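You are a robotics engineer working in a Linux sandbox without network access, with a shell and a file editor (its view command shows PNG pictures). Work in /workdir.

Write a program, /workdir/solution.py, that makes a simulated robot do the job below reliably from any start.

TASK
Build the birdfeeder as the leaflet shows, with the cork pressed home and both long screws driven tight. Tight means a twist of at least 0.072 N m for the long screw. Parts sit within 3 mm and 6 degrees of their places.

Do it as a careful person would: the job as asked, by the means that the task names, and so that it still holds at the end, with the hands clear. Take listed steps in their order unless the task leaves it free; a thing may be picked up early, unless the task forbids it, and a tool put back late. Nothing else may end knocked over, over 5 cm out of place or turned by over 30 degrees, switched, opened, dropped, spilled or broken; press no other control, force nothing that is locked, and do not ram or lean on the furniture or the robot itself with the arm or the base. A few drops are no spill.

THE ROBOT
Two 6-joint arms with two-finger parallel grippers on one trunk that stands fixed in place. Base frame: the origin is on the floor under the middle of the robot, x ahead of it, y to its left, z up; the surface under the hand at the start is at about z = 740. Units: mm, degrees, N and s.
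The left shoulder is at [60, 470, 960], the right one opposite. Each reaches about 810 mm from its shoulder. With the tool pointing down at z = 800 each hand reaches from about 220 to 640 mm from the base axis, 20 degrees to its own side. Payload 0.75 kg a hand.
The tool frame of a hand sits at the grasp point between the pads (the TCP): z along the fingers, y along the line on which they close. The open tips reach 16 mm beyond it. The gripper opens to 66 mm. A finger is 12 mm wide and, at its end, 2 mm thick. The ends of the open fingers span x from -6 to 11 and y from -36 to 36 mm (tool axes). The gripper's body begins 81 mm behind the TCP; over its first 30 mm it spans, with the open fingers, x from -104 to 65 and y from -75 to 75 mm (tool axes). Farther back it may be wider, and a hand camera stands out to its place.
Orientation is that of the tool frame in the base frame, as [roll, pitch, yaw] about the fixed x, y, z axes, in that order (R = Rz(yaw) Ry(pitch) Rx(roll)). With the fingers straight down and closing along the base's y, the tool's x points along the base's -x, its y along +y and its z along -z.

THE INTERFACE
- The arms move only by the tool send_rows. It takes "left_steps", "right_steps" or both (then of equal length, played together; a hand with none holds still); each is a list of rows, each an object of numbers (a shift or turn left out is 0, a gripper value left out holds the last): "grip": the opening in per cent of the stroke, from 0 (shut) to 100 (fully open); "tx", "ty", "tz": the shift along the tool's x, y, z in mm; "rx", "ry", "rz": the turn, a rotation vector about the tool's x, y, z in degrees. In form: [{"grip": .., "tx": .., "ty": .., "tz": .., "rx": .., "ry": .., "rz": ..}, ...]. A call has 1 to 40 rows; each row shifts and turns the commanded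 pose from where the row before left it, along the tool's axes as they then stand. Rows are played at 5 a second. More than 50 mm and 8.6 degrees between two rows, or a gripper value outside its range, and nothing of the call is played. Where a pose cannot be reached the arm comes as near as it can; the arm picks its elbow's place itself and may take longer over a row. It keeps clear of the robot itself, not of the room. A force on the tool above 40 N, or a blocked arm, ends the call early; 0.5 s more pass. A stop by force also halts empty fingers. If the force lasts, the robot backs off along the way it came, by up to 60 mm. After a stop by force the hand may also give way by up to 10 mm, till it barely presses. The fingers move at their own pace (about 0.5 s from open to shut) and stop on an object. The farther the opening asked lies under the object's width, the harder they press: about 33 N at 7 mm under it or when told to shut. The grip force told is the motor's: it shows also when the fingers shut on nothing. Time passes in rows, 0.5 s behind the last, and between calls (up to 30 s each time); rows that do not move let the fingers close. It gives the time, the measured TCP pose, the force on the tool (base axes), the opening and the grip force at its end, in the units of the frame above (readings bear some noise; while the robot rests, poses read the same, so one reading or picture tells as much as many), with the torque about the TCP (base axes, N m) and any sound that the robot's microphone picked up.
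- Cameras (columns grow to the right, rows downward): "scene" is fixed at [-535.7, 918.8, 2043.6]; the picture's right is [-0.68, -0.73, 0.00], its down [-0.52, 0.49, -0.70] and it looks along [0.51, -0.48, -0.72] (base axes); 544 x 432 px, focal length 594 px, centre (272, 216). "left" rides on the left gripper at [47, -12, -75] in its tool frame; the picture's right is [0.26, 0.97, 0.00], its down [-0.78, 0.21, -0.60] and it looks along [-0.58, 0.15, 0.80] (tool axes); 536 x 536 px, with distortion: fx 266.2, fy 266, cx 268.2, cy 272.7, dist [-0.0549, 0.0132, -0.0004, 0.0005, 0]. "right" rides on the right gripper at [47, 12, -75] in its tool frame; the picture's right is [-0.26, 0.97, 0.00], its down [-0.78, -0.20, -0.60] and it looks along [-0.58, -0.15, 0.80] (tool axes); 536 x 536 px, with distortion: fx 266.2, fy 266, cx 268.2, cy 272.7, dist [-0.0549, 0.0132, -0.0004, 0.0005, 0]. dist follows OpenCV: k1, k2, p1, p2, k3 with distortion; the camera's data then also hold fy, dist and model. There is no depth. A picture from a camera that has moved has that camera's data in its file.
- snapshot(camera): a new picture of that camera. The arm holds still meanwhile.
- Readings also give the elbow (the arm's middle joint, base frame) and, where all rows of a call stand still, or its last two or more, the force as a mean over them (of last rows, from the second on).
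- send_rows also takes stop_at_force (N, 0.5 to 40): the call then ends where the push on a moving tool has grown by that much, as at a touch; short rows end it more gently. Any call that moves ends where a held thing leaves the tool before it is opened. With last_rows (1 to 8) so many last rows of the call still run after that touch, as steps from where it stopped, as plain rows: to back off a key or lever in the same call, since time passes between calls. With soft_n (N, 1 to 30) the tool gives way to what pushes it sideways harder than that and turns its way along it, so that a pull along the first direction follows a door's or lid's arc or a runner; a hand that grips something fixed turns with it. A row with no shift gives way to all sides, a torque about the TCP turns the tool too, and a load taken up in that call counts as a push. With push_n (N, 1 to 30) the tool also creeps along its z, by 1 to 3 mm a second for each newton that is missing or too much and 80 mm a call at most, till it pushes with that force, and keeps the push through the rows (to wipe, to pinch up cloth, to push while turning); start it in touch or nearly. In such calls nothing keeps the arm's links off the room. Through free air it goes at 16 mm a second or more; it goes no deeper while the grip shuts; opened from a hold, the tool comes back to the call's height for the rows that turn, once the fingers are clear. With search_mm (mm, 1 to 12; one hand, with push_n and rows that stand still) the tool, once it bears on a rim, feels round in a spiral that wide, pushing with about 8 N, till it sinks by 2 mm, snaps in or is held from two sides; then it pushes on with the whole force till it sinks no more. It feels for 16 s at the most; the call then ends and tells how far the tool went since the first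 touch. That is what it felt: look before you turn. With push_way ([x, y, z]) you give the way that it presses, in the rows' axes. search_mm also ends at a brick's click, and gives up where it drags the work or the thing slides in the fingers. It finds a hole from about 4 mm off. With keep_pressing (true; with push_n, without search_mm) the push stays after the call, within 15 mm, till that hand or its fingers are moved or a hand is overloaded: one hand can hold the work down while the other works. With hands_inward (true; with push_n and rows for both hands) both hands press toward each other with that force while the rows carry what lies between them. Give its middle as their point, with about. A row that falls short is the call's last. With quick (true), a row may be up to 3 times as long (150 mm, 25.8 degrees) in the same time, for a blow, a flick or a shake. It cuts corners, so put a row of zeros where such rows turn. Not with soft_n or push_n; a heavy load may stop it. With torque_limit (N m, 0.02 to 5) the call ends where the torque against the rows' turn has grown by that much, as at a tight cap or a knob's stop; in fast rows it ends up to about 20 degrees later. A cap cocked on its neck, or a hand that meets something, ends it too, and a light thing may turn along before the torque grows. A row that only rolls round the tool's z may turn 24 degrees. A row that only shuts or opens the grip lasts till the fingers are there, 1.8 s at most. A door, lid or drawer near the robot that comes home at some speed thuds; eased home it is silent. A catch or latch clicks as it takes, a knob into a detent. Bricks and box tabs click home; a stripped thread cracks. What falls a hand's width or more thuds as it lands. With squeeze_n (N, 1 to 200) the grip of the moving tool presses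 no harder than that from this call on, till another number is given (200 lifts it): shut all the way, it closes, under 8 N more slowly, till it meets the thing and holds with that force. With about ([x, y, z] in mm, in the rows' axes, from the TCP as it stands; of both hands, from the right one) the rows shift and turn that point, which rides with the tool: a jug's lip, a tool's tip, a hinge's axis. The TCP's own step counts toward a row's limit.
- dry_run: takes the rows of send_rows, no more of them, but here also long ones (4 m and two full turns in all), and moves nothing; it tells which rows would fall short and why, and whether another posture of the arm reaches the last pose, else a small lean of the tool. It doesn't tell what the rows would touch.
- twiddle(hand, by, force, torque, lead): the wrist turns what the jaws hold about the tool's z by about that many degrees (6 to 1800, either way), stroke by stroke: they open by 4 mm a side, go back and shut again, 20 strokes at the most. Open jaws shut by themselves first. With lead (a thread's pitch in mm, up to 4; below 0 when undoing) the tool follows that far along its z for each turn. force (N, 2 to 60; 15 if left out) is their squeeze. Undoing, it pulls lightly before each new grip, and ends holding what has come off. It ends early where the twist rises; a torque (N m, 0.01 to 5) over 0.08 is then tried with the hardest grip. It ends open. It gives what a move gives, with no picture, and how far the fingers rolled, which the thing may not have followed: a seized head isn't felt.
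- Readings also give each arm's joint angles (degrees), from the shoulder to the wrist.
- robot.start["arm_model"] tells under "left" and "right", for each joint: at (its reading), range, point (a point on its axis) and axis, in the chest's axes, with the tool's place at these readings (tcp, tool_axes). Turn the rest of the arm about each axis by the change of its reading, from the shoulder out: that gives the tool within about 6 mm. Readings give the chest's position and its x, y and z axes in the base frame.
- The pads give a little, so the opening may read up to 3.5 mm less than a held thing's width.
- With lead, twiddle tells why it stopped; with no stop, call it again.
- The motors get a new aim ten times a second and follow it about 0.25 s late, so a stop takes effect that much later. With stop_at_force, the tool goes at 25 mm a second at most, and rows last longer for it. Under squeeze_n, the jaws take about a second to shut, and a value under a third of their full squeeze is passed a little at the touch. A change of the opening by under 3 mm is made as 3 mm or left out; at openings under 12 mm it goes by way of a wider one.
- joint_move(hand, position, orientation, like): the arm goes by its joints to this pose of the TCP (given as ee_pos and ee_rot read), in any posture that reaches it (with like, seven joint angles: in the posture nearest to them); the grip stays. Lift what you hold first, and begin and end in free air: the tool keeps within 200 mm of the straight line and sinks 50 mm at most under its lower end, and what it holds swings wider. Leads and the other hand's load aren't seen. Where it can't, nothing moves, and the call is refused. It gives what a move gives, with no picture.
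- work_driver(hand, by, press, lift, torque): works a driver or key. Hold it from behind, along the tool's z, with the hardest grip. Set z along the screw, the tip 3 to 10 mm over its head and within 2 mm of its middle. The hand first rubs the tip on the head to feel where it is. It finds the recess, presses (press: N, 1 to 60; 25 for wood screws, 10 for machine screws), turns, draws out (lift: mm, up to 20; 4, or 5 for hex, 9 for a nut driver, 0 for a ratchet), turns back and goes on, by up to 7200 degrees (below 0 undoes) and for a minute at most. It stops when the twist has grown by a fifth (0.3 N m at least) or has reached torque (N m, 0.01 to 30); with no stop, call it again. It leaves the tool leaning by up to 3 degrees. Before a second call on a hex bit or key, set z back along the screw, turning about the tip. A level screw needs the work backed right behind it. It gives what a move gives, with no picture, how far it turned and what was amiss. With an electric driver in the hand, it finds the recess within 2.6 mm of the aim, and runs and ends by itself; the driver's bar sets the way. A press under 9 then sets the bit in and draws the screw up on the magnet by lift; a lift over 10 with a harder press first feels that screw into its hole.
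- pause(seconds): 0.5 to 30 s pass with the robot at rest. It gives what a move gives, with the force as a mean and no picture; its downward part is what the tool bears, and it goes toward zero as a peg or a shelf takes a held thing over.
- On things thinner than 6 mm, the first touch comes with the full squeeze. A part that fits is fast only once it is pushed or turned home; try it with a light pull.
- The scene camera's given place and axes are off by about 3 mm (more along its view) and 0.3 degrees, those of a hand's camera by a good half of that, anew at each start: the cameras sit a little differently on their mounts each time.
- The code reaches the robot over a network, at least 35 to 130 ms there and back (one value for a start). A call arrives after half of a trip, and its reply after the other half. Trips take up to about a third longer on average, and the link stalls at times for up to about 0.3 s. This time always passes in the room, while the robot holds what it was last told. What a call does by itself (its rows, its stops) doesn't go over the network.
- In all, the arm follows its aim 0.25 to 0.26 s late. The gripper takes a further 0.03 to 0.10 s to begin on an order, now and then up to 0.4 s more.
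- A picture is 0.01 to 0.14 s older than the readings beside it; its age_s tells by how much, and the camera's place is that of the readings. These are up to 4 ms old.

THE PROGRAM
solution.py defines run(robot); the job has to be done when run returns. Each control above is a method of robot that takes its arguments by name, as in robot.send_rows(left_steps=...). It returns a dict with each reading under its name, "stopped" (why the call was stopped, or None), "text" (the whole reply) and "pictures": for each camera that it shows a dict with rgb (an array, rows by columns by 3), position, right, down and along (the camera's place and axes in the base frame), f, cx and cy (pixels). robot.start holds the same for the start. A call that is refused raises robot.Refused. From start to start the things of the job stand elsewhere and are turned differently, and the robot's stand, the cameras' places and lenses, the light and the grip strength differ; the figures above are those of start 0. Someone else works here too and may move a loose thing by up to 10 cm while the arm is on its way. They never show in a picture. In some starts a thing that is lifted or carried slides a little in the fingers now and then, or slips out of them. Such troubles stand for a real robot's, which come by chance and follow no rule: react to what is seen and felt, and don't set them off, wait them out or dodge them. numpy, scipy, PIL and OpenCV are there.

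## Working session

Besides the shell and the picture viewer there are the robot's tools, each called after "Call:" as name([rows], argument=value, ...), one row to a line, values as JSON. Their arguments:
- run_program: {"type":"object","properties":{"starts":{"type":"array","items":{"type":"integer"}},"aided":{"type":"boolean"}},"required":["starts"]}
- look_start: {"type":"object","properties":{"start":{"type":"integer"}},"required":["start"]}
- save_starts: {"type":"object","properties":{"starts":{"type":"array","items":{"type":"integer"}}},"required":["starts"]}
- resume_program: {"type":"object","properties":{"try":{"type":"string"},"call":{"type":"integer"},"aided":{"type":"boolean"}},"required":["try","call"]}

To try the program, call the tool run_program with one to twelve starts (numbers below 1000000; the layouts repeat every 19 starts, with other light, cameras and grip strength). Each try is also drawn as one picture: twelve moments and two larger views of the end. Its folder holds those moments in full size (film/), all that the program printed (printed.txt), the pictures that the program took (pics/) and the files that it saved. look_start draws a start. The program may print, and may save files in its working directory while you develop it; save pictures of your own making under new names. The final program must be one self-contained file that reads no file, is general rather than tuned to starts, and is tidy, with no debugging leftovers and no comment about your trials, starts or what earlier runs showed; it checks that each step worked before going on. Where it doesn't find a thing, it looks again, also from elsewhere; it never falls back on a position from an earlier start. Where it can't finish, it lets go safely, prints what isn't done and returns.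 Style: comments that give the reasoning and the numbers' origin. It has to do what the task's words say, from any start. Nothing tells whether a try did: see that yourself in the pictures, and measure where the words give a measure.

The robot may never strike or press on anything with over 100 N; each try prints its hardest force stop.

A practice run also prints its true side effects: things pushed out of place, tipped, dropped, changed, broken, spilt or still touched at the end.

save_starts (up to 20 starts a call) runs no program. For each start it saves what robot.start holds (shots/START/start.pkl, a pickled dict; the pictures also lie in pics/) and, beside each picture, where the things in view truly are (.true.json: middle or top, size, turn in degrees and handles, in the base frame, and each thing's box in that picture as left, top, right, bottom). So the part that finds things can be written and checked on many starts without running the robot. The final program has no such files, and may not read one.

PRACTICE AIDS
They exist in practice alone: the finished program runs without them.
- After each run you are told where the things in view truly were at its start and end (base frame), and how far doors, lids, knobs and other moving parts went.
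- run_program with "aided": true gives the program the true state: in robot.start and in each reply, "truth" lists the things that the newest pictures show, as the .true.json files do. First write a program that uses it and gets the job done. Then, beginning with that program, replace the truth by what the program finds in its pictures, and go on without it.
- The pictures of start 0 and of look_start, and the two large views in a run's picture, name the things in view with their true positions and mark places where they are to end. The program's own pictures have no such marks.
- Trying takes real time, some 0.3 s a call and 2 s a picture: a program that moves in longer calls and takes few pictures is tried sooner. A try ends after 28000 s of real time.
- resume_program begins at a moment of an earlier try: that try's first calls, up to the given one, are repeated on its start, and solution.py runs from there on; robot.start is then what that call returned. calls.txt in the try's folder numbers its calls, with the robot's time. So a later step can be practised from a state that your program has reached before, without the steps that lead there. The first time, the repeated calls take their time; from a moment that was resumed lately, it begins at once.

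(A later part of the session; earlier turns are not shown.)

Call:
run_program(starts=[218,219,220,221,222,223])

```text
start 218: the program ran to its end; ended at 1551 s after 581 calls; force stops 0; side effects: none; picture: runs/064_start218/film.png
truly, at the start (base frame, mm): feeder base middle [366.0, -57.0, 754.0], turned -94.0 degrees; seed wedge middle [198.0, 43.0, 756.0], turned -91.0 degrees; feeder gable middle [414.0, 361.0, 790.0], turned -69.0 degrees; clear pane middle [410.0, 215.0, 782.0], turned -90.0 degrees; feeder perch middle [188.0, 228.0, 746.0], turned -92.0 degrees; feeder gable middle [259.0, 395.0, 790.0], turned -65.0 degrees; clear pane middle [470.0, 215.0, 782.0], turned -90.0 degrees; feeder perch middle [324.0, 230.0, 746.0], turned -92.0 degrees; green feeder roof middle [251.0, -312.0, 761.0], turned -89.0 degrees; feeder hanger middle [408.0, -365.0, 771.0], turned -74.0 degrees; filler cork middle [418.0, -236.0, 752.0], turned -179.0 degrees; long screw middle [480.0, -210.0, 812.0], turned -90.0 degrees; long screw middle [480.0, -260.0, 812.0], turned -90.0 degrees; electric cross screwdriver middle [479.0, -383.0, 899.0], turned -90.0 degrees; way bar (green end pushed in: it drives in; red: o middle [474.0, -383.0, 848.0], slid to 5.0 (shut -5.0, open 5.0); electric cross screwdriver shaft middle [480.0, -383.0, 795.0], turned to 0.0 degrees (shut 0.0, open 360.0)
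truly, at the end (base frame, mm): feeder base middle [356.0, -41.0, 754.0], turned -89.0 degrees; seed wedge middle [356.0, -41.0, 772.0], turned -89.0 degrees; feeder gable middle [355.0, 41.0, 807.0], turned -89.0 degrees; clear pane middle [410.0, 215.0, 782.0], turned -90.0 degrees; feeder perch middle [262.0, -43.0, 756.0], turned 91.0 degrees; feeder gable middle [358.0, -122.0, 807.0], turned -89.0 degrees; clear pane middle [321.0, -41.0, 807.0], turned -89.0 degrees; feeder perch middle [451.0, -39.0, 756.0], turned 91.0 degrees; green feeder roof middle [251.0, -312.0, 761.0], turned -89.0 degrees; feeder hanger middle [408.0, -365.0, 771.0], turned -74.0 degrees; filler cork middle [418.0, -236.0, 752.0], turned -179.0 degrees; long screw middle [480.0, -210.0, 812.0], turned -90.0 degrees; long screw middle [480.0, -260.0, 812.0], turned -90.0 degrees; electric cross screwdriver middle [479.0, -383.0, 899.0], turned -90.0 degrees; cross screwdriver middle [480.0, -466.0, 841.0], turned -90.0 degrees; way bar (green end pushed in: it drives in; red: o middle [474.0, -383.0, 848.0], slid to 5.0 (shut -5.0, open 5.0)
truly, parts that move: way bar (green end pushed in: it drives in; red: o slides from -5 (shut) to 5 (open) mm: 5 at the start, 5 to 5 on the way, 5 at the end; electric cross screwdriver shaft turns from 0 (shut) to 360 (open) degrees: 0 at the start, 0 to 0 on the way, 0 at the end
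the perch: the fingers do not get to the perch
the pane: the pane does not go in
the pane: the pane does not go in
the pane: the pane does not go in
the pane: the pane does not go in
the pane: the pane does not go in
the pane: the pane does not go in
Stopped: gave up on the pane. Not done: fitting the pane, fitting the roof, fitting the cork, pressing the cork, fitting the hanger, fitting the screw, driving the screws.

start 219: the program ran to its end; ended at 1319 s after 550 calls; force stops 0; side effects: none; picture: runs/064_start219/film.png
truly, at the start (base frame, mm): feeder base middle [477.0, 77.0, 754.0], turned 103.0 degrees; seed wedge middle [285.0, 160.0, 756.0], turned -95.0 degrees; feeder gable middle [541.0, 487.0, 790.0], turned -107.0 degrees; clear pane middle [460.0, 315.0, 782.0], turned -90.0 degrees; feeder perch middle [254.0, 378.0, 746.0], turned -105.0 degrees; feeder gable middle [423.0, 447.0, 790.0], turned -86.0 degrees; clear pane middle [520.0, 315.0, 782.0], turned -90.0 degrees; feeder perch middle [349.0, 340.0, 756.0], turned -90.0 degrees; green feeder roof middle [300.0, -227.0, 761.0], turned -96.0 degrees; feeder hanger middle [461.0, -195.0, 771.0], turned -98.0 degrees; filler cork middle [288.0, -9.0, 752.0], turned -72.0 degrees; long screw middle [530.0, -110.0, 812.0], turned -90.0 degrees; long screw middle [530.0, -160.0, 812.0], turned -90.0 degrees; electric cross screwdriver middle [529.0, -282.0, 899.0], turned -90.0 degrees; way bar (green end pushed in: it drives in; red: o middle [524.0, -282.0, 848.0], slid to 5.0 (shut -5.0, open 5.0); electric cross screwdriver shaft middle [530.0, -282.0, 795.0], turned to 0.0 degrees (shut 0.0, open 360.0)
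truly, at the end (base frame, mm): feeder base middle [338.0, -153.0, 754.0], turned 90.0 degrees; seed wedge middle [337.0, -152.0, 772.0], turned -90.0 degrees; feeder gable middle [338.0, -77.0, 806.0], turned -90.0 degrees; feeder perch middle [243.0, -151.0, 756.0], turned -90.0 degrees; feeder gable middle [337.0, -228.0, 806.0], turned 90.0 degrees; clear pane middle [302.0, -153.0, 812.0], turned -91.0 degrees; feeder perch middle [432.0, -152.0, 756.0], turned -90.0 degrees; green feeder roof middle [338.0, -152.0, 853.0], turned -91.0 degrees; feeder hanger middle [338.0, -153.0, 905.0], turned -91.0 degrees; filler cork middle [338.0, -152.0, 874.0], turned -78.0 degrees; long screw middle [337.0, -228.0, 815.0], turned 128.0 degrees; long screw middle [338.0, -78.0, 815.0], turned -168.0 degrees; cross screwdriver middle [530.0, -366.0, 841.0], turned -90.0 degrees; electric cross screwdriver middle [528.0, -283.0, 899.0], turned -90.0 degrees; way bar (green end pushed in: it drives in; red: o middle [524.0, -283.0, 848.0], slid to 5.0 (shut -5.0, open 5.0); electric cross screwdriver shaft middle [530.0, -283.0, 795.0], turned to -8724.9 degrees (shut 0.0, open 360.0)
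truly, parts that move: way bar (green end pushed in: it drives in; red: o slides from -5 (shut) to 5 (open) mm: 5 at the start, 5 to 5 on the way, 5 at the end; electric cross screwdriver shaft turns from 0 (shut) to 360 (open) degrees: 0 at the start, -8724.9 to 0 on the way, -8724.9 at the end
The birdfeeder is built.

start 220: the program ran to its end; ended at 1385 s after 572 calls; force stops 0; side effects: none; picture: runs/064_start220/film.png
truly, at the start (base frame, mm): feeder base middle [470.0, -36.0, 754.0], turned -95.0 degrees; seed wedge middle [270.0, -22.0, 756.0], turned -121.0 degrees; feeder gable middle [457.0, 403.0, 790.0], turned -81.0 degrees; clear pane middle [460.0, 215.0, 782.0], turned -90.0 degrees; feeder perch middle [257.0, 184.0, 746.0], turned -83.0 degrees; feeder gable middle [317.0, 401.0, 790.0], turned -65.0 degrees; clear pane middle [520.0, 215.0, 782.0], turned -90.0 degrees; feeder perch middle [400.0, 238.0, 746.0], turned -87.0 degrees; green feeder roof middle [387.0, -292.0, 761.0], turned -99.0 degrees; feeder hanger middle [637.0, -126.0, 771.0], turned 76.0 degrees; filler cork middle [262.0, -120.0, 752.0], turned -20.0 degrees; long screw middle [530.0, -210.0, 812.0], turned -90.0 degrees; long screw middle [530.0, -260.0, 812.0], turned -90.0 degrees; electric cross screwdriver middle [529.0, -383.0, 899.0], turned -90.0 degrees; way bar (green end pushed in: it drives in; red: o middle [524.0, -383.0, 848.0], slid to 5.0 (shut -5.0, open 5.0); electric cross screwdriver shaft middle [530.0, -383.0, 795.0], turned to 0.0 degrees (shut 0.0, open 360.0)
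truly, at the end (base frame, mm): feeder base middle [334.0, -160.0, 754.0], turned -92.0 degrees; seed wedge middle [334.0, -160.0, 772.0], turned 88.0 degrees; feeder gable middle [336.0, -85.0, 806.0], turned -92.0 degrees; feeder perch middle [240.0, -157.0, 756.0], turned -92.0 degrees; feeder gable middle [332.0, -235.0, 806.0], turned 88.0 degrees; clear pane middle [298.0, -159.0, 812.0], turned -92.0 degrees; feeder perch middle [429.0, -162.0, 756.0], turned -92.0 degrees; green feeder roof middle [334.0, -160.0, 853.0], turned -92.0 degrees; feeder hanger middle [335.0, -160.0, 905.0], turned 88.0 degrees; filler cork middle [334.0, -160.0, 874.0], turned -21.0 degrees; long screw middle [332.0, -235.0, 815.0], turned 37.0 degrees; long screw middle [336.0, -85.0, 815.0], turned -101.0 degrees; electric cross screwdriver middle [528.0, -380.0, 899.0], turned -90.0 degrees; cross screwdriver middle [530.0, -466.0, 841.0], turned -90.0 degrees; way bar (green end pushed in: it drives in; red: o middle [524.0, -381.0, 848.0], slid to 5.0 (shut -5.0, open 5.0); electric cross screwdriver shaft middle [530.0, -382.0, 795.0], turned to -9392.4 degrees (shut 0.0, open 360.0)
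truly, parts that move: way bar (green end pushed in: it drives in; red: o slides from -5 (shut) to 5 (open) mm: 5 at the start, 5 to 5 on the way, 5 at the end; electric cross screwdriver shaft turns from 0 (shut) to 360 (open) degrees: 0 at the start, -9392.4 to 0 on the way, -9392.4 at the end
The birdfeeder is built.

start 221: the program ran to its end; ended at 1385 s after 547 calls; force stops 0; side effects: none; picture: runs/064_start221/film.png
truly, at the start (base frame, mm): feeder base middle [390.0, -54.0, 754.0], turned 6.0 degrees; seed wedge middle [208.0, 50.0, 756.0], turned -88.0 degrees; feeder gable middle [468.0, 411.0, 790.0], turned -69.0 degrees; clear pane middle [410.0, 215.0, 782.0], turned -90.0 degrees; feeder perch middle [336.0, 221.0, 746.0], turned -93.0 degrees; feeder gable middle [340.0, 433.0, 790.0], turned -107.0 degrees; clear pane middle [470.0, 215.0, 782.0], turned -90.0 degrees; feeder perch middle [299.0, 240.0, 756.0], turned -90.0 degrees; green feeder roof middle [276.0, -347.0, 761.0], turned -109.0 degrees; feeder hanger middle [641.0, -254.0, 771.0], turned 92.0 degrees; filler cork middle [231.0, -81.0, 752.0], turned -57.0 degrees; long screw middle [480.0, -210.0, 812.0], turned -90.0 degrees; long screw middle [480.0, -260.0, 812.0], turned -90.0 degrees; electric cross screwdriver middle [479.0, -383.0, 899.0], turned -90.0 degrees; way bar (green end pushed in: it drives in; red: o middle [474.0, -383.0, 848.0], slid to 5.0 (shut -5.0, open 5.0); leaflet middle [663.0, 132.0, 873.0], turned -86.0 degrees
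truly, at the end (base frame, mm): feeder base middle [342.0, -161.0, 754.0], turned 87.0 degrees; seed wedge middle [342.0, -160.0, 772.0], turned -93.0 degrees; feeder gable middle [346.0, -86.0, 806.0], turned -93.0 degrees; feeder perch middle [248.0, -156.0, 756.0], turned -93.0 degrees; feeder gable middle [338.0, -236.0, 806.0], turned 87.0 degrees; clear pane middle [307.0, -159.0, 812.0], turned -93.0 degrees; feeder perch middle [436.0, -165.0, 756.0], turned -93.0 degrees; green feeder roof middle [342.0, -160.0, 853.0], turned -93.0 degrees; feeder hanger middle [342.0, -160.0, 905.0], turned 87.0 degrees; filler cork middle [342.0, -161.0, 874.0], turned -60.0 degrees; long screw middle [345.0, -86.0, 815.0], turned -131.0 degrees; long screw middle [338.0, -236.0, 815.0], turned -144.0 degrees; electric cross screwdriver middle [481.0, -385.0, 899.0], turned -91.0 degrees; cross screwdriver middle [480.0, -466.0, 841.0], turned -90.0 degrees; way bar (green end pushed in: it drives in; red: o middle [476.0, -384.0, 849.0], slid to 5.0 (shut -5.0, open 5.0); electric cross screwdriver shaft middle [480.0, -383.0, 795.0], turned to -4938.1 degrees (shut 0.0, open 360.0)
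truly, parts that move: way bar (green end pushed in: it drives in; red: o slides from -5 (shut) to 5 (open) mm: 5 at the start, 5 to 5 on the way, 5 at the end; electric cross screwdriver shaft turns from 0 (shut) to 360 (open) degrees: 0 at the start, -4938.1 to 0 on the way, -4938.1 at the end
The birdfeeder is built.

start 222: the program ran to its end; ended at 1504 s after 645 calls; force stops 0; side effects: none; picture: runs/064_start222/film.png
truly, at the start (base frame, mm): feeder base middle [473.0, -37.0, 754.0], turned 101.0 degrees; seed wedge middle [296.0, 30.0, 756.0], turned -96.0 degrees; feeder gable middle [605.0, 326.0, 790.0], turned -97.0 degrees; clear pane middle [460.0, 215.0, 782.0], turned -90.0 degrees; feeder perch middle [229.0, 250.0, 746.0], turned -95.0 degrees; feeder gable middle [436.0, 354.0, 790.0], turned -91.0 degrees; clear pane middle [520.0, 215.0, 782.0], turned -90.0 degrees; feeder perch middle [381.0, 217.0, 746.0], turned -97.0 degrees; green feeder roof middle [295.0, -336.0, 761.0], turned -93.0 degrees; feeder hanger middle [447.0, -276.0, 771.0], turned -97.0 degrees; filler cork middle [253.0, -65.0, 752.0], turned -87.0 degrees; long screw middle [530.0, -210.0, 812.0], turned -90.0 degrees; long screw middle [530.0, -260.0, 812.0], turned -90.0 degrees; electric cross screwdriver middle [529.0, -383.0, 899.0], turned -90.0 degrees; way bar (green end pushed in: it drives in; red: o middle [524.0, -383.0, 848.0], slid to 5.0 (shut -5.0, open 5.0); cross screwdriver middle [530.0, -466.0, 841.0], turned -90.0 degrees
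truly, at the end (base frame, mm): feeder base middle [355.0, -163.0, 754.0], turned 72.0 degrees; feeder gable middle [379.0, -91.0, 806.0], turned -108.0 degrees; feeder perch middle [445.0, -192.0, 756.0], turned -108.0 degrees; feeder gable middle [332.0, -234.0, 806.0], turned 72.0 degrees; feeder perch middle [266.0, -132.0, 756.0], turned -109.0 degrees; green feeder roof middle [356.0, -163.0, 853.0], turned -108.0 degrees; feeder hanger middle [356.0, -163.0, 905.0], turned -108.0 degrees; filler cork middle [356.0, -163.0, 874.0], turned -104.0 degrees; long screw middle [332.0, -234.0, 815.0], turned 59.0 degrees; long screw middle [379.0, -92.0, 815.0], turned -73.0 degrees; electric cross screwdriver middle [529.0, -383.0, 899.0], turned -90.0 degrees; cross screwdriver middle [530.0, -466.0, 841.0], turned -90.0 degrees; way bar (green end pushed in: it drives in; red: o middle [524.0, -383.0, 848.0], slid to 5.0 (shut -5.0, open 5.0); electric cross screwdriver shaft middle [529.0, -383.0, 795.0], turned to -22338.0 degrees (shut 0.0, open 360.0)
truly, parts that move: way bar (green end pushed in: it drives in; red: o slides from -5 (shut) to 5 (open) mm: 5 at the start, 5 to 5 on the way, 5 at the end; electric cross screwdriver shaft turns from 0 (shut) to 360 (open) degrees: 0 at the start, -22338 to 0 on the way, -22338 at the end
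The birdfeeder is built.

start 223: the program ran to its end; ended at 1375 s after 576 calls; force stops 0; side effects: none; picture: runs/064_start223/film.png
truly, at the start (base frame, mm): feeder base middle [429.0, -16.0, 754.0], turned -81.0 degrees; seed wedge middle [247.0, -9.0, 756.0], turned -103.0 degrees; feeder gable middle [533.0, 421.0, 790.0], turned -55.0 degrees; clear pane middle [460.0, 215.0, 782.0], turned -90.0 degrees; feeder perch middle [250.0, 210.0, 746.0], turned -73.0 degrees; feeder gable middle [264.0, 389.0, 790.0], turned -87.0 degrees; clear pane middle [520.0, 215.0, 782.0], turned -90.0 degrees; feeder perch middle [379.0, 244.0, 746.0], turned -91.0 degrees; green feeder roof middle [303.0, -339.0, 761.0], turned -97.0 degrees; feeder hanger middle [446.0, -258.0, 771.0], turned -83.0 degrees; filler cork middle [592.0, 11.0, 752.0], turned -2.0 degrees; long screw middle [530.0, -210.0, 812.0], turned -90.0 degrees; long screw middle [530.0, -260.0, 812.0], turned -90.0 degrees; electric cross screwdriver middle [529.0, -383.0, 899.0], turned -90.0 degrees; way bar (green end pushed in: it drives in; red: o middle [524.0, -383.0, 848.0], slid to 5.0 (shut -5.0, open 5.0); cross screwdriver middle [530.0, -466.0, 841.0], turned -90.0 degrees
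truly, at the end (base frame, mm): feeder base middle [338.0, -162.0, 754.0], turned -91.0 degrees; seed wedge middle [338.0, -162.0, 772.0], turned -91.0 degrees; feeder gable middle [340.0, -86.0, 806.0], turned -91.0 degrees; feeder perch middle [432.0, -162.0, 756.0], turned 89.0 degrees; feeder gable middle [336.0, -236.0, 806.0], turned 89.0 degrees; clear pane middle [302.0, -160.0, 812.0], turned -91.0 degrees; feeder perch middle [244.0, -159.0, 756.0], turned -91.0 degrees; green feeder roof middle [338.0, -161.0, 853.0], turned -91.0 degrees; feeder hanger middle [338.0, -161.0, 905.0], turned 89.0 degrees; filler cork middle [338.0, -161.0, 874.0], turned -4.0 degrees; long screw middle [339.0, -87.0, 815.0], turned -133.0 degrees; long screw middle [336.0, -237.0, 815.0], turned -101.0 degrees; electric cross screwdriver middle [531.0, -381.0, 899.0], turned -90.0 degrees; cross screwdriver middle [530.0, -466.0, 841.0], turned -90.0 degrees; way bar (green end pushed in: it drives in; red: o middle [526.0, -382.0, 849.0], slid to 5.0 (shut -5.0, open 5.0); electric cross screwdriver shaft middle [530.0, -382.0, 795.0], turned to -6435.9 degrees (shut 0.0, open 360.0)
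truly, parts that move: way bar (green end pushed in: it drives in; red: o slides from -5 (shut) to 5 (open) mm: 5 at the start, 5 to 5 on the way, 5 at the end; electric cross screwdriver shaft turns from 0 (shut) to 360 (open) degrees: 0 at the start, -6435.9 to 0 on the way, -6435.9 at the end
the base: the fingers do not get to the wedge
The birdfeeder is built.
```

```bash
cd /workdir; ls; ls runs | tail -20; cmp solution.py bak/solution_063.py && echo same; wc -l solution.py src/*; cat runs/064_start218/printed.txt; ls runs/064_start218 runs/064_start218/pics | head -150
```

```text
bak
dev
pics
runs
shots
solution.py
src
start0
tmp
060_start205
061_start185
062_start206
062_start207
062_start208
062_start209
062_start210
062_start211
063_start212
063_start213
063_start214
063_start215
063_start216
063_start217
064_start218
064_start219
064_start220
064_start221
064_start222
064_start223
same
  2851 solution.py
   110 src/a_geom.py
   145 src/b_shape.py
   144 src/c_parts.py
   258 src/d_arm.py
   231 src/e_view.py
   179 src/f_hand.py
    83 src/g_space.py
   165 src/h_bench.py
   127 src/i_find.py
   238 src/j_survey.py
   294 src/k_plan.py
   429 src/l_moves.py
   481 src/m_job.py
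  5735 total
the perch: the fingers do not get to the perch
the pane: the pane does not go in
the pane: the pane does not go in
the pane: the pane does not go in
the pane: the pane does not go in
the pane: the pane does not go in
the pane: the pane does not go in
Stopped: gave up on the pane. Not done: fitting the pane, fitting the roof, fitting the cork, pressing the cork, fitting the hanger, fitting the screw, driving the screws.
runs/064_start218:
calls.txt
film
film.png
pics
printed.txt
solution.py

runs/064_start218/pics:
000_left.json
000_left.png
000_right.json
000_right.png
000_scene.json
000_scene.png
006_left.json
006_left.png
009_left.json
009_left.png
012_left.json
012_left.png
014_left.json
014_left.png
017_left.json
017_left.png
019_left.json
019_left.png
022_left.json
022_left.png
024_left.json
024_left.png
029_right.json
029_right.png
031_right.json
031_right.png
034_right.json
034_right.png
037_right.json
037_right.png
040_right.json
040_right.png
043_right.json
043_right.png
049_right.json
049_right.png
051_right.json
051_right.png
061_right.json
061_right.png
063_right.json
063_right.png
066_right.json
066_right.png
072_right.json
072_right.png
077_right.json
077_right.png
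078_left.json
078_left.png
081_right.json
081_right.png
082_left.json
082_left.png
085_right.json
085_right.png
086_left.json
086_left.png
091_right.json
091_right.png
092_left.json
092_left.png
095_right.json
095_right.png
097_right.json
097_right.png
106_right.json
106_right.png
109_left.json
109_left.png
111_left.json
111_left.png
115_left.json
115_left.png
123_left.json
123_left.png
124_right.json
124_right.png
127_left.json
127_left.png
128_right.json
128_right.png
131_left.json
131_left.png
132_right.json
132_right.png
137_left.json
137_left.png
138_right.json
138_right.png
141_left.json
141_left.png
143_left.json
143_left.png
157_left.json
157_left.png
159_left.json
159_left.png
161_left.json
161_left.png
163_left.json
163_left.png
176_left.json
176_left.png
186_left.json
186_left.png
187_right.json
187_right.png
189_left.json
189_left.png
190_right.json
190_right.png
194_left.json
194_left.png
195_right.json
195_right.png
200_left.json
200_left.png
201_right.json
201_right.png
206_left.json
206_left.png
208_left.json
208_left.png
212_left.json
212_left.png
214_left.json
214_left.png
215_right.json
215_right.png
217_left.json
217_left.png
218_right.json
218_right.png
221_left.json
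221_left.png
222_right.json
222_right.png
227_left.json
227_left.png
228_right.json
```

View /workdir/runs/064_start218/film.png

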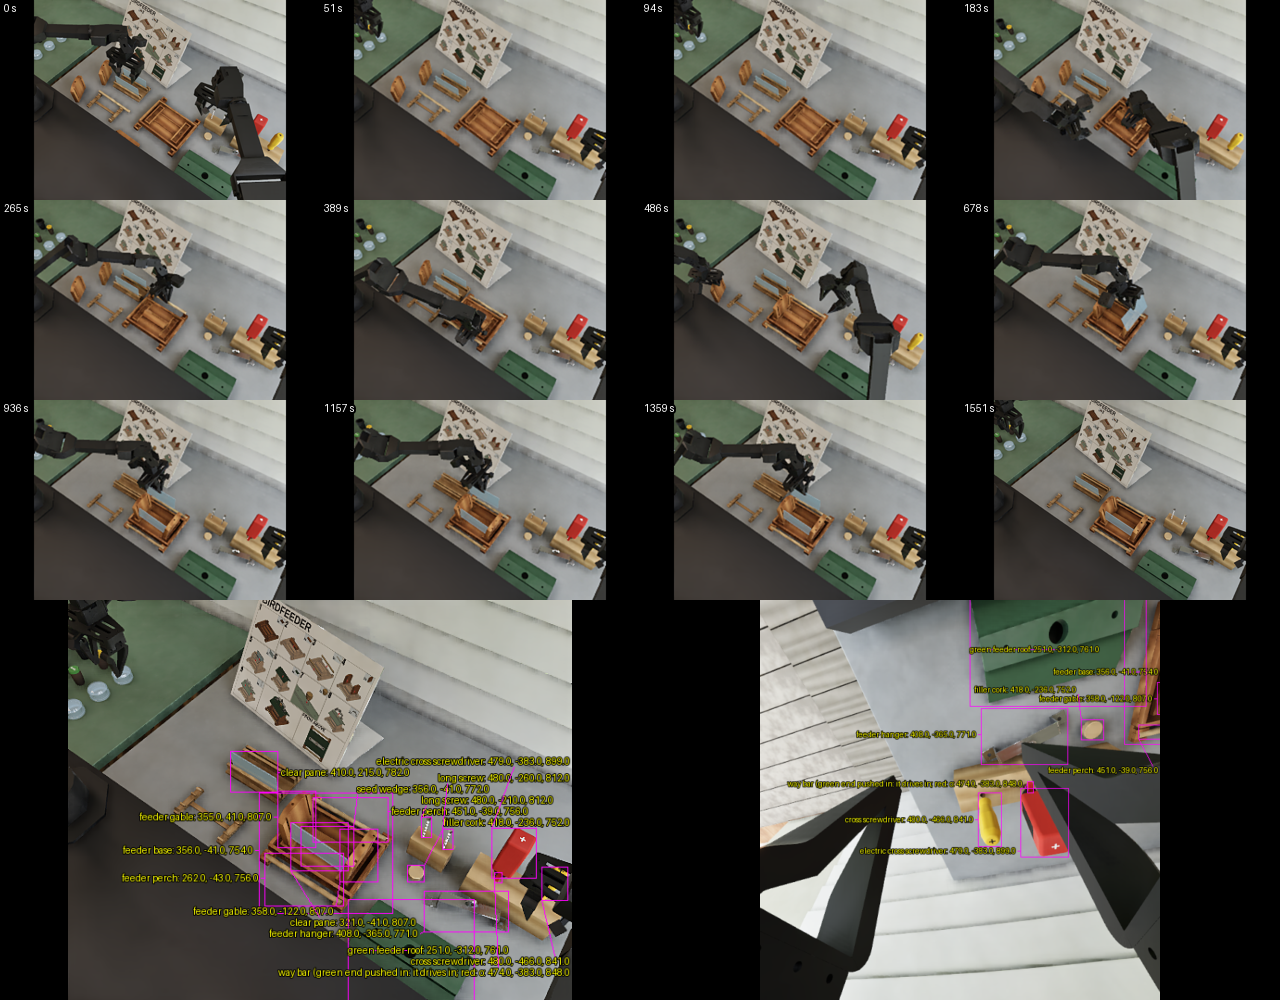

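```bash
cd /workdir; cat src/m_job.py
```

```text
# ----------------------------------------------------------------------------
# The job.
# ----------------------------------------------------------------------------
# The base is where neither arm reaches all of it, so it is drawn near, with its ridge across the
# robot's front: there the left arm reaches both gables' seats and the right arm the roof's.
SITE = np.array([338.0, 30.0])
TIGHT = 0.072            # N m, as the task asks
WRIST_FRICTION = 0.13    # N m; the most that the wrist's twist reads with nothing to resist it
SUNK = 2.3 + THREAD / 2  # the bit sits 2.3 mm deep in a head; deeper than this, it has gone down with the screw or beside it
FOOTPRINT = Shape([box(-110, 110, -107.3, 107.3, 0, 28, False)], step=8)


class Job(Handling):
    def __init__(self, robot):
        super().__init__(robot)
        self.fast = []        # the cork once it is home, and the screws once they are tight

    def loose(self):
        return [t for t in self.bench.things if t.parent is None and t.kind in SEATS]

    def seats(self, kind, feeder=None):
        feeder = self.feeder(kind) if feeder is None else feeder
        taken = [t.seat for t in self.bench.of(kind) if t.seat is not None]
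        free = [seat for seat in SEATS[kind] if all(np.linalg.norm((seat - other)[:3, 3]) > 10 for other in taken)]
        # A screw slides the last part of its way by itself: lower down, the fingers would meet the hanger.
        short = 58 if kind is SCREW else 0
        return [Goal(feeder @ seat @ likeness, kind.entry, seat, likeness, short) for seat in free for likeness in likenesses(kind)]

    def spots(self, thing, way=()):
        """Free places on the table, off the base's way, from which a hand can later take the thing to its seat."""
        kind, at = thing.kind, thing.pose()[:2, 3]
        if kind in (PANE, SCREW, DRIVER):
            return []  # they do not stand by themselves
        seats, onward = self.seats(kind, way[-1] if way else None), []
        for hand, grasp in itertools.product(self.bench.hands, grasps(kind)):
            cost = grasp.cost + min(strain(hand, shifted(seat.T @ grasp.T, (seat.entry + HOVER) * EZ)) for seat in seats)
            if cost < 8 and not grasp.rough:
                onward.append((cost, hand, grasp))
        onward = sorted(onward, key=lambda option: option[0])[:40]
        solids = self.bench.solids([thing]) + [(FOOTPRINT, T) for T in way]
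        grid = [np.array([x, y]) for x in range(265, 581, 35) for y in range(-440, 521, 40)]
        goals, holder = [], thing.parent if thing.parent in self.bench.hands else None
        for xy, yaw in itertools.product(grid, range(0, kind.symmetry, 45)):
            T = flat(*xy, TABLE, yaw) @ kind.rests[0]
            if holder and all(strain(holder, T @ likeness @ inv(thing.T)) > 25 for likeness in likenesses(kind)):
                continue
            if all(gap(thing.shape, T, *solid, 14) >= 14 for solid in solids):
                cramped = (25 - min(25, *(gap(thing.shape, T, *solid, 25) for solid in solids))) / 1.5
                later = min((cost + strain(hand, T @ grasp.T) for cost, hand, grasp in onward), default=0)
                goals.append(Goal(T, 0, cost=later + cramped + np.linalg.norm(xy - at) / 200 + (max(310 - xy[0], 0) / 40) ** 2))
        goals.sort(key=lambda goal: goal.cost)
        return [Goal(goal.T @ likeness, 0, cost=goal.cost) for goal in goals[:120] for likeness in likenesses(kind)]

    def recover(self):
        """After trouble: notes what has left the fingers, and draws the hands back from what they touch."""
        for hand in self.bench.hands:
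            thing = hand.held
            if thing and not hand.grasp.holds(hand):
                thing.pass_to(None, spread(10, 10))
                thing.lost, hand.held = True, None
            if self.bench.space(hand, postures=[]).room(hand.q, hand.width, hand.load()) < 10:
                with contextlib.suppress(Trouble):
                    hand.retreat(shifted(hand.pose(), 30 * EZ)) if hand.held else hand.back_off(40)

    def persist(self, what, done, step, tries=8):
        """Repeats a step, which goes on from however things then stand, till done() holds."""
        for _ in range(tries):
            if done():
                return
            checkpoint(self, what)  # DEV
            try:
                for thing in self.bench.things:
                    if thing.lost:
                        self.survey.find_again(thing)
                if not done():
                    step()
            except Trouble as trouble:
                print(f'{what}: {trouble}')
                note('TROUBLE', what, trouble)  # DEV
                self.recover()
        if not done():
            raise Trouble(f'gave up on {what}')

    def move(self, thing, goals, limit=60.0):
        """Takes the thing, if it is not held yet, to one of the goals; False if no grasp serves for any."""
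        chosen = plan(self.bench, thing, goals, limit) if goals else None
        if chosen:
            hand, grasp, goal = chosen
            if hand.held is None:
                self.take(hand, thing, grasp)
            if hand.held is thing:
                (self.set_down if goal.seat is None else self.seat)(hand, goal)
        return bool(chosen)

    def unseat(self, kind, limit):
        """The roof or the hanger counts as not fitted if it has slid off its seat by that much; tells whether it has."""
        part, = self.bench.of(kind)
        if part.seat is not None and misfit(part.shape, part.T, part.seat).max() > limit:
            part.seat = None
        return part.seat is None

    def right_up(self, hand, gable):
        """Pushed out by over 6 degrees, a gable may jam in its pocket. The held pane, turned flat to it and
        15 mm down its outer face, strokes it upright. They touch 10.5 mm from the gable's middle."""
        def tool(lean, yaw, out, up):
            contact = pose((-10.5 - out, 0, GABLE_HEIGHT + up), turn(EY, lean))
            return self.base.pose() @ gable.seat @ contact @ flat(0, 0, -15, yaw) @ inv(hand.held.T)

        clear = GABLE_HEIGHT * lean_of(gable) * DEG + 8
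        ways = [[tool(lean, yaw, *at) for at in ((clear, 40), (clear, 0), (-1, 0), (8, 0), (8, 40))]
                for lean in (0, 15, 25) for yaw in (-90, 90)]
        way = min(ways, key=lambda poses: max(strain(hand, T) for T in poses))
        postures = [hand.joints_for(T) for T in way]
        self.bench.make_way(hand, postures)
        self.bench.travel(hand, postures[0])
        for T in way[1:]:
            hand.go(T, STEADY / 2)
        gable.put(self.base, gable.seat, spread(0.4, (0.3, 2, 0.3)))

    def fit(self, kind):
        """Seats one more part of the kind. One that only an awkward grasp takes there goes by way of the
        table, and so does one that fails again and again; but a pane goes no more easily into its rack."""
        waiting = [t for t in self.bench.of(kind) if t.seat is None]
        thing = max(waiting, key=lambda t: (t.parent in self.bench.hands, t.pose()[0, 3]))
        limits, failures = iter([15]), itertools.count(1)

        def step():
            held = thing.parent in self.bench.hands
            if kind is SCREW and len(waiting) == 2 and self.unseat(HANGER, 4.0):
                self.clear_hands()
                self.fit_all(HANGER)
            elif held and kind is PANE and max(map(lean_of, self.bench.of(GABLE))) > 6:
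                self.right_up(thing.parent, max(self.bench.of(GABLE), key=lean_of))
            elif held and kind is not PANE and next(failures) % (3 if kind is SCREW else 2) == 0:
                self.put_away(thing.parent)
            elif not (self.move(thing, self.seats(kind), next(limits, 60)) or self.move(thing, self.spots(thing))
                      or self.rake(thing) or self.move(thing, self.seats(kind))):
                thing.lost = thing.parent is None
                raise Trouble('it is out of reach')

        self.persist(f'the {kind.name}', lambda: thing.seat is not None, step, 10)

    def fit_all(self, kind):
        while any(thing.seat is None for thing in self.bench.of(kind)):
            self.fit(kind)

    def ways(self):
        """Ways for the base to a site, as (cost, poses, loose things in the way); the cheapest is returned."""
        start, loose = self.base.pose(), self.loose()
        fixed = self.bench.solids(loose + [self.base])
        margins = [min(6, gap(FOOTPRINT, start, *solid) - 1) for solid in fixed]
        nearest = wrap(-90 - yaw_of(start), 180)
        options = []
        for dx, dy, turned, bend, (begin, end) in itertools.product(
                (-10, 0, 10, 25), range(-50, 31, 10), [nearest] + [nearest - math.copysign(180, nearest)] * (abs(nearest) > 50),
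                ((0, 0), (0, -40), (0, 40), (-50, 0)), ((0, 1), (0, 0.5), (0.5, 1))[:3 if abs(nearest) > 15 else 1]):
            cost = (dx / 12) ** 2 + (dy / 20) ** 2 + abs(turned) / 60 + np.abs(bend).sum() / 80 + 0.3 * (end - begin < 1)
            options.append((cost, SITE + (dx, dy), turned, np.array(bend), begin, end))
        best = (math.inf, None, None)
        for cost, site, turned, bend, begin, end in sorted(options, key=lambda option: option[0]):
            if cost >= best[0]:
                break
            way = [flat(*start[:2, 3] + t * (site - start[:2, 3]) + 4 * t * (1 - t) * bend, TABLE,
                        yaw_of(start) + turned * np.clip((t - begin) / (end - begin), 0, 1)) for t in np.linspace(0, 1, 15)[1:]]
            onward = [shifted(way[-1], -by * EY) for by in (60, 120, 180)]
            if all(gap(FOOTPRINT, T, *solid, 6) >= margin for T in way[::-1] + onward for solid, margin in zip(fixed, margins)):
                # What would be left between the base and the robot's stand is in the way, too.
                blocking = [t for t in loose if any(gap(FOOTPRINT, T, t.shape, t.pose(), 12) < 12
                                                    for T in way + [shifted(way[-1], -30 * EX)])]
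                cost += sum(1 if t.kind is WEDGE else 4 for t in blocking)
                if cost < best[0]:
                    best = (cost, way, blocking)
        if best[1] is None:
            raise Trouble('there is no free way for the base')
        note('way', best[0], best[1][-1][:2, 3], [t.kind.name for t in best[2]])  # DEV
        return best[1:]

    def drag(self, way):
        """Takes the base by a wall and slides it as far along the way as one grasp allows."""
        options = []
        for hand in self.bench.hands:
            planner = Planner(self.bench, hand, self.base)
            for grasp in grasps(BASE):
                strains = [strain(hand, T @ grasp.T) for T in [self.base.pose()] + way]
                joints = [hand.joints_for(T @ grasp.T) for T in [self.base.pose()] + way]
                count = next((k for k, q in enumerate(joints) if q is None or k and np.abs(q - joints[k - 1]).max() > 40), len(joints)) - 1
                if count > 0:
                    # Pulled off its line of travel, the base twists in the fingers.
                    lever = np.cross(unit(way[-1][:3, 3] - self.base.pose()[:3, 3]), self.base.pose()[:3, :3] @ grasp.T[:3, 3])[2]
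                    cost = grasp.cost + max(strains[:count + 1]) + (lever / 50) ** 2 + (len(way) - count) + 8 * (count < len(way))
                    options.append((cost, planner, grasp, count))
        best, least = None, math.inf
        for cost, planner, grasp, count in sorted(options, key=lambda option: option[0]):
            if cost < least:
                last = way[count - 1] @ grasp.T
                cost += planner.taking(grasp) + planner.crowding(
                    planner.after, [(T @ grasp.T, grasp.opening, ()) for T in way[count - 1::-3]]
                    + [(planner.hand.standoff(last, grasp.depth + 10), grasp.opening, ())])
            if cost < least:
                best, least = (planner.hand, grasp, count), cost
        if best is None:
            raise Trouble('the base is out of reach')
        hand, grasp, count = best
        note('drag', hand.name, least, grasp.T[:3, 3], count)  # DEV
        self.bench.make_way(hand, [hand.joints_for(T @ grasp.T) for T in way[count - 1::-3]])
        if self.reach_for(hand, self.base, grasp):
            self.close_on(hand, self.base, grasp)
            hand.held = None
            try:
                path = [hand.joints_for(T @ inv(self.base.T), 1.0) for T in way[:count]]
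                hand.follow([q for q in path if q is not None], STEADY, touch=True)
            finally:
                hand.held = self.base
                self.let_go(hand, None, spread(1, 1))
                T = self.base.pose()
                self.base.put(None, flat(*T[:2, 3], TABLE, yaw_of(T)), lying(BASE, 4, 3))
            self.base.lost = not self.look([hand], self.base)
            note('dragged', self.base.T[:3, 3], yaw_of(self.base.T))  # DEV

    def base_near(self):
        T = self.base.pose()
        dx, dy = T[:2, 3] - SITE
        return not self.base.lost and -18 < dx < 32 and -58 < dy < 38 and abs(wrap(yaw_of(T) + 90, 180)) < 7

    def clear_away(self, thing, way):
        """Takes a thing off the base's way, by the easiest means first. The wedge comes first in the leaflet,
        so it may go straight to its seat."""
        seats = self.seats(WEDGE) if thing.kind is WEDGE else []
        if not self.move(thing, seats, 9):
            spots = self.spots(thing, way)
            if not (self.move(thing, spots, 25) or self.rake(thing) or self.move(thing, spots + seats)
                    or thing.parent and self.move(thing, self.spots(thing))):
                raise Trouble(f'the {thing.kind.name} is in the way and out of reach')

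    def bring_base(self):
        def step():
            way, blocking = self.ways()
            blocking = [hand.held for hand in self.bench.hands if hand.held] + sorted(blocking, key=lambda t: t.kind is not WEDGE)
            if blocking:
                self.clear_away(blocking[0], way)
            else:
                self.drag(way)

        self.persist('the base', self.base_near, step, 14)

    def touch(self, thing, touches, shove=np.zeros(3)):
        """Brings the fingers' ends to the best of some poses at the thing, from which they can also go on
        by the shove. Returns that hand and pose, or None if the thing was not where it was thought."""
        options = [(touch.cost + max(strain(hand, shifted(thing.pose() @ touch.T, by)) for by in (shove, 20 * EZ)), hand, touch)
                   for hand in self.bench.hands if hand.held is None for touch in touches]
        planners, best, least = {hand: Planner(self.bench, hand, thing) for hand in self.bench.hands}, None, 60.0
        for cost, hand, touch in sorted(options, key=lambda option: option[0]):
            if cost < least:
                poses = [shifted(thing.pose() @ touch.T, share * shove) for share in (0.33, 0.67, 1)]
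                cost += planners[hand].taking(touch) + planners[hand].crowding(planners[hand].after, [(T, touch.opening, ()) for T in poses])
            if cost < least:
                best, least = (hand, touch), cost
        if best is None:
            raise Trouble(f'the {thing.kind.name} is out of reach')
        note('touch', best[0].name, least, tw(inv(DOWN_T) @ best[1].T)[3:])  # DEV
        self.bench.make_way(best[0], [best[0].joints_for(shifted(thing.pose() @ best[1].T, shove))])
        return best if self.reach_for(best[0], thing, best[1]) else None

    def push(self, thing, touches, way, distance, slack):
        """Pushes a thing over the table by the distance; the fingers start `slack` mm short of it."""
        hand, touch = self.touch(thing, touches, (distance + slack) * way) or (None, None)
        if hand:
            start = thing.pose()
            try:
                hand.go(shifted(start @ touch.T, (distance + slack) * way), STEADY / 2, touch=True)
            finally:
                gone = max((hand.pose() - start @ touch.T)[:3, 3] @ way - slack, 0)
                thing.put(None, shifted(start, gone * way), lying(thing.kind, 4, 3))
            hand.back_off(75, 40)
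            thing.lost = not self.look([hand], thing)
            note('pushed', thing.T[:3, 3], yaw_of(thing.T))  # DEV

    def rake(self, thing):
        """Close to the stand no hand fits round the wedge. The shut fingers, leaning away from the stand by
        their own taper, reach its near slope and draw it out as far as there is room. False if that is no help."""
        if thing.kind is not WEDGE or thing.parent is not None or thing.pose()[0, 3] > 240:
            return False
        near, solids = -math.copysign(1, thing.pose()[0, 1]), self.bench.solids([thing])
        way = -near * thing.pose()[:3, 1]
        room = next((by for by in range(0, 55, 3) if any(gap(thing.shape, shifted(thing.pose(), by * way), *solid, 1) < 1
                                                         for solid in solids)), 55) - 4
        touches = [Grasp((0, near * (y + 5.5), 31.8 - 0.955 * y), 90 + 90 * s, pitch, -s * near * roll, 0, 0, 45,
                         cost=(12 - y) / 2, round_=True)
                   for y in (5, 7, 9, 12) for s in SIGNS for pitch in range(-30, 31, 10) for roll in (16, 20, 24)]
        if room > 10:
            self.push(thing, touches, way, room, 4)
        return room > 10

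    def press(self, hand, force):
        """Presses straight down; tells whether something snapped. The robot's own pressing ends at 30 N. For
        more, the hand is sent 60 mm down, which the force stop cuts short at some 50 N."""
        way = hand.firm_way()
        if force <= 30:
            reply = hand.send([{}] * 12, push_n=force, push_way=way.tolist())
        else:
            reply = hand.send(shifts([force / 8 * way] * 8))
        note('press', force, reply['stopped'], reply[hand.name + '_force'])  # DEV
        hand.withdraw(-35 * way)
        return 'snap' in (reply.get('heard') or '')

    def press_cork(self):
        """The cork snaps as it goes home, and the loose roof may slide under the push."""
        (cork,), (roof,) = self.bench.of(CORK), self.bench.of(ROOF)
        touches = [Grasp((0, 0, 26 + 5 * abs(math.sin(pitch * DEG))), yaw, pitch, 0, 14, 14, 12, cost=(pitch / 12) ** 2)
                   for yaw in range(0, 360, 30) for pitch in range(-30, 31, 10)]
        forces = iter((30, 50, 60, 70, 70, 70))

        def step():
            self.fit_all(ROOF)
            hand, touch = self.touch(cork, touches) or (None, None)
            if hand:
                force = next(forces)
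                snapped = self.press(hand, force)
                hand.back_off(30)
                hand.open_to(OPENING)
                self.belief.loosen(roof.block, lying(ROOF, 2, 1))
                self.belief.loosen(cork.block, spread((0.5, 0.5, 2), (2, 2, 0.1)))
                self.review(roof, self.base, cork)
                # Home, the cap's underside lies on the ridge; vision then has it within a millimetre.
                proud = (cork.T - inv(roof.seat) @ cork.seat)[2, 3]
                note('pressed', snapped, proud, tw(inv(roof.seat) @ roof.T))  # DEV
                if snapped or force > 50 and proud < 1:
                    self.fast.append(cork)
                self.unseat(ROOF, 1.8)

        self.persist('pressing the cork', lambda: cork in self.fast, step, 5)
        self.fit_all(ROOF)

    def heads(self, screw, shove=np.zeros(3)):
        """The driver's poses on the screw's head."""
        head = flat(*apply(screw.pose(), (0, 0, SCREW_LENGTH)) + shove)
        return [Goal(head @ flat(0, 0, 0, yaw), 0, np.eye(4), flat(0, 0, 0, yaw), kept=True) for yaw in range(0, 360, 30)]

    def short_of_reach(self, limit):
        """How far the feeder has to go to the right for the right arm to stand the driver on both screws
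        within that limit of strain."""
        hand, grasp = self.bench.right, grasps(DRIVER)[0]
        for by in range(0, 300, 5):
            hovers = [[shifted(goal.T @ grasp.T, HOVER * EZ) for goal in self.heads(screw, -by * EY)] for screw in self.bench.of(SCREW)]
            if all(min(strain(hand, T) for T in poses) < limit for poses in hovers):
                return by
        raise Trouble('the driver cannot reach the screws')

    def push_feeder(self):
        """Both open fingers push low on the end wall, which keeps the feeder straight. Beside a rack they
        have to be closer together, or higher up."""
        def step():
            end = math.copysign(1, self.base.pose()[1, 0])
            touches = [Grasp((end * 119, 0, z), 90 + 90 * end * s, s * pitch, 0, width, width, 20, cost=z / 3 - width / 10)
                       for s in SIGNS for pitch in (25, 35, 45, 55) for width in (OPENING, 45, 25) for z in (14, 21)]
            self.push(self.base, touches, -end * self.base.pose()[:3, 0], self.short_of_reach(0.2), 7)

        self.persist('pushing the feeder', lambda: not self.base.lost and self.short_of_reach(0.9) == 0, step, 4)

    def run_driver(self, approach):
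        """The driver runs while its bit is pressed on, and sinks by 1.8 mm a call, till its clutch slips with
        a click. The wrist then bears the screw's twist. Tells whether that is enough with the screw down, and
        how deep the bit went. Where it stops sinking it is led round once, in case it has missed the recess."""
        hand, depth, stalls, twisted = approach.hand, -math.inf, 0, False
        way = hand.firm_way(hand.held.T[:3, 3])
        circle = np.diff([np.zeros(3)] + [turn(EZ, 25 * k) @ EX * 3.2 for k in range(15)] + [np.zeros(3)] * 2, axis=0)
        try:
            for _ in range(14):
                reply = hand.send(shifts(circle) if stalls else [{}] * 10, push_n=8, push_way=way.tolist())
                before, depth = depth, FLOOR + SCREW_LENGTH - (hand.held.pose() - self.base.pose())[2, 3]
                note('drive', stalls, reply['stopped'], reply[hand.name + '_wrist_torque'], reply[hand.name + '_force'], depth, tw(inv(approach.place()) @ hand.held.pose()))  # DEV
                confirmed = twisted or 'click' in (reply.get('heard') or '')
                twisted = reply[hand.name + '_wrist_torque'][2] > TIGHT + WRIST_FRICTION and depth > SUNK
                stalls = stalls + 1 if depth < before + 0.7 and not twisted else 0
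                if reply['stopped'] or approach.miss() > 8 or stalls > 1:
                    break
                if twisted and confirmed:
                    return True, depth
            return False, depth
        finally:
            hand.withdraw(-35 * way)

    def follow_feeder(self, eyes, screw):
        """The clutch's twist is about as much as the table's friction bears, so the whole feeder may have
        turned clockwise round the screw. The steps are 2.5 mm at its far corners."""
        views = [self.bench.snap(hand) for hand in eyes]
        self.bench.shift(views, self.base, [screw.seat @ flat(0, 0, 0, -by) @ inv(screw.seat) for by in np.arange(2, 60, 0.7)])
        self.belief.loosen(self.base.block, lying(BASE, 1.5, 0.7))
        self.bench.measure(views, self.base, self.upset(self.base))
        note('followed', self.base.T[:3, 3], yaw_of(self.base.T))  # DEV

    def drive(self, screw):
        """A bit that sinks all the way and meets no twist has come down beside the head. After two such
        misses the aim is led round, by as much as the recess catches."""
        (driver,), (roof,), (hanger,) = (self.bench.of(kind) for kind in (DRIVER, ROOF, HANGER))
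        misses = []

        def head():
            return flat(*apply(screw.pose(), (0, 0, SCREW_LENGTH)))

        def step():
            chosen = plan(self.bench, driver, self.heads(screw), 60)
            if chosen is None:
                raise Trouble('the driver cannot reach')
            hand, grasp, goal = chosen
            if hand.held is None:
                self.take(hand, driver, grasp)
            if hand.held is driver:
                approach = Approach(self, hand, goal, head, [self.base, roof, hanger, screw])
                aside = 2.6 * scout(len(misses), 1)
                approach.align(5, 1.2, aside)
                approach.observe()
                approach.align(4, 1.0, aside)
                approach.go(-3, aside)
                tight, depth = self.run_driver(approach)
                self.follow_feeder(approach.eyes, screw)
                if tight:
                    self.fast.append(screw)
                    return
                self.stand(screw, screw.seat, 2.5 if depth > SUNK else 1.0)
                if depth < SUNK:
                    approach.jog()
                else:
                    misses.append(aside)
                self.review(screw, hanger, roof)

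        self.persist('driving a screw', lambda: screw in self.fast, step, 10)

    def put_away(self, hand):
        """What the hand holds goes back where it came from, or onto a free place of the table."""
        thing = hand.held
        if thing:
            step = functools.partial(self.put_back, hand) if thing.home else lambda: self.move(thing, self.spots(thing))
            self.persist(f'putting the {thing.kind.name} away', lambda: hand.held is None, step, 4)

    def drive_screws(self):
        self.push_feeder()
        for screw in self.bench.of(SCREW):
            self.belief.loosen(screw.block, spread((0.1, 0.1, 0.5), (0.3, 0.3, 0.1)))
            self.review(screw, *self.bench.of(HANGER), *self.bench.of(ROOF))
            note('head', tw(inv(screw.seat) @ screw.T), sds(self.belief.doubt(self.base, screw)))  # DEV
        for screw in sorted(self.bench.of(SCREW), key=lambda screw: screw.pose()[1, 3]):
            self.drive(screw)
        self.put_away(self.bench.right)

    def take_stock(self):
        self.survey.take_stock()
        self.base = self.survey.base

    def clear_hands(self):
        for hand in self.bench.hands:
            try:
                self.put_away(hand)
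                self.bench.park(hand)
            except Trouble as trouble:
                print(f'Not clear: {trouble}')

    def run(self):
        steps = [('finding the kit', self.take_stock), ('placing the base', self.bring_base)]
        for kind in SEATS:
            steps.append((f'fitting the {kind.name}', functools.partial(self.fit_all, kind)))
            if kind is CORK:
                steps.append(('pressing the cork', self.press_cork))
        steps.append(('driving the screws', self.drive_screws))
        steps = steps[getattr(self, 'stage', 0):]  # DEV
        try:
            while steps:
                steps[0][1]()
                steps.pop(0)
                self.stage = getattr(self, 'stage', 0) + 1  # DEV
        except Trouble as trouble:
            print(f'Stopped: {trouble}. Not done: ' + ', '.join(name for name, _ in steps) + '.')
        self.clear_hands()
        if not steps:
            print('The birdfeeder is built.')


def run(robot):
    Job(robot).run()
```

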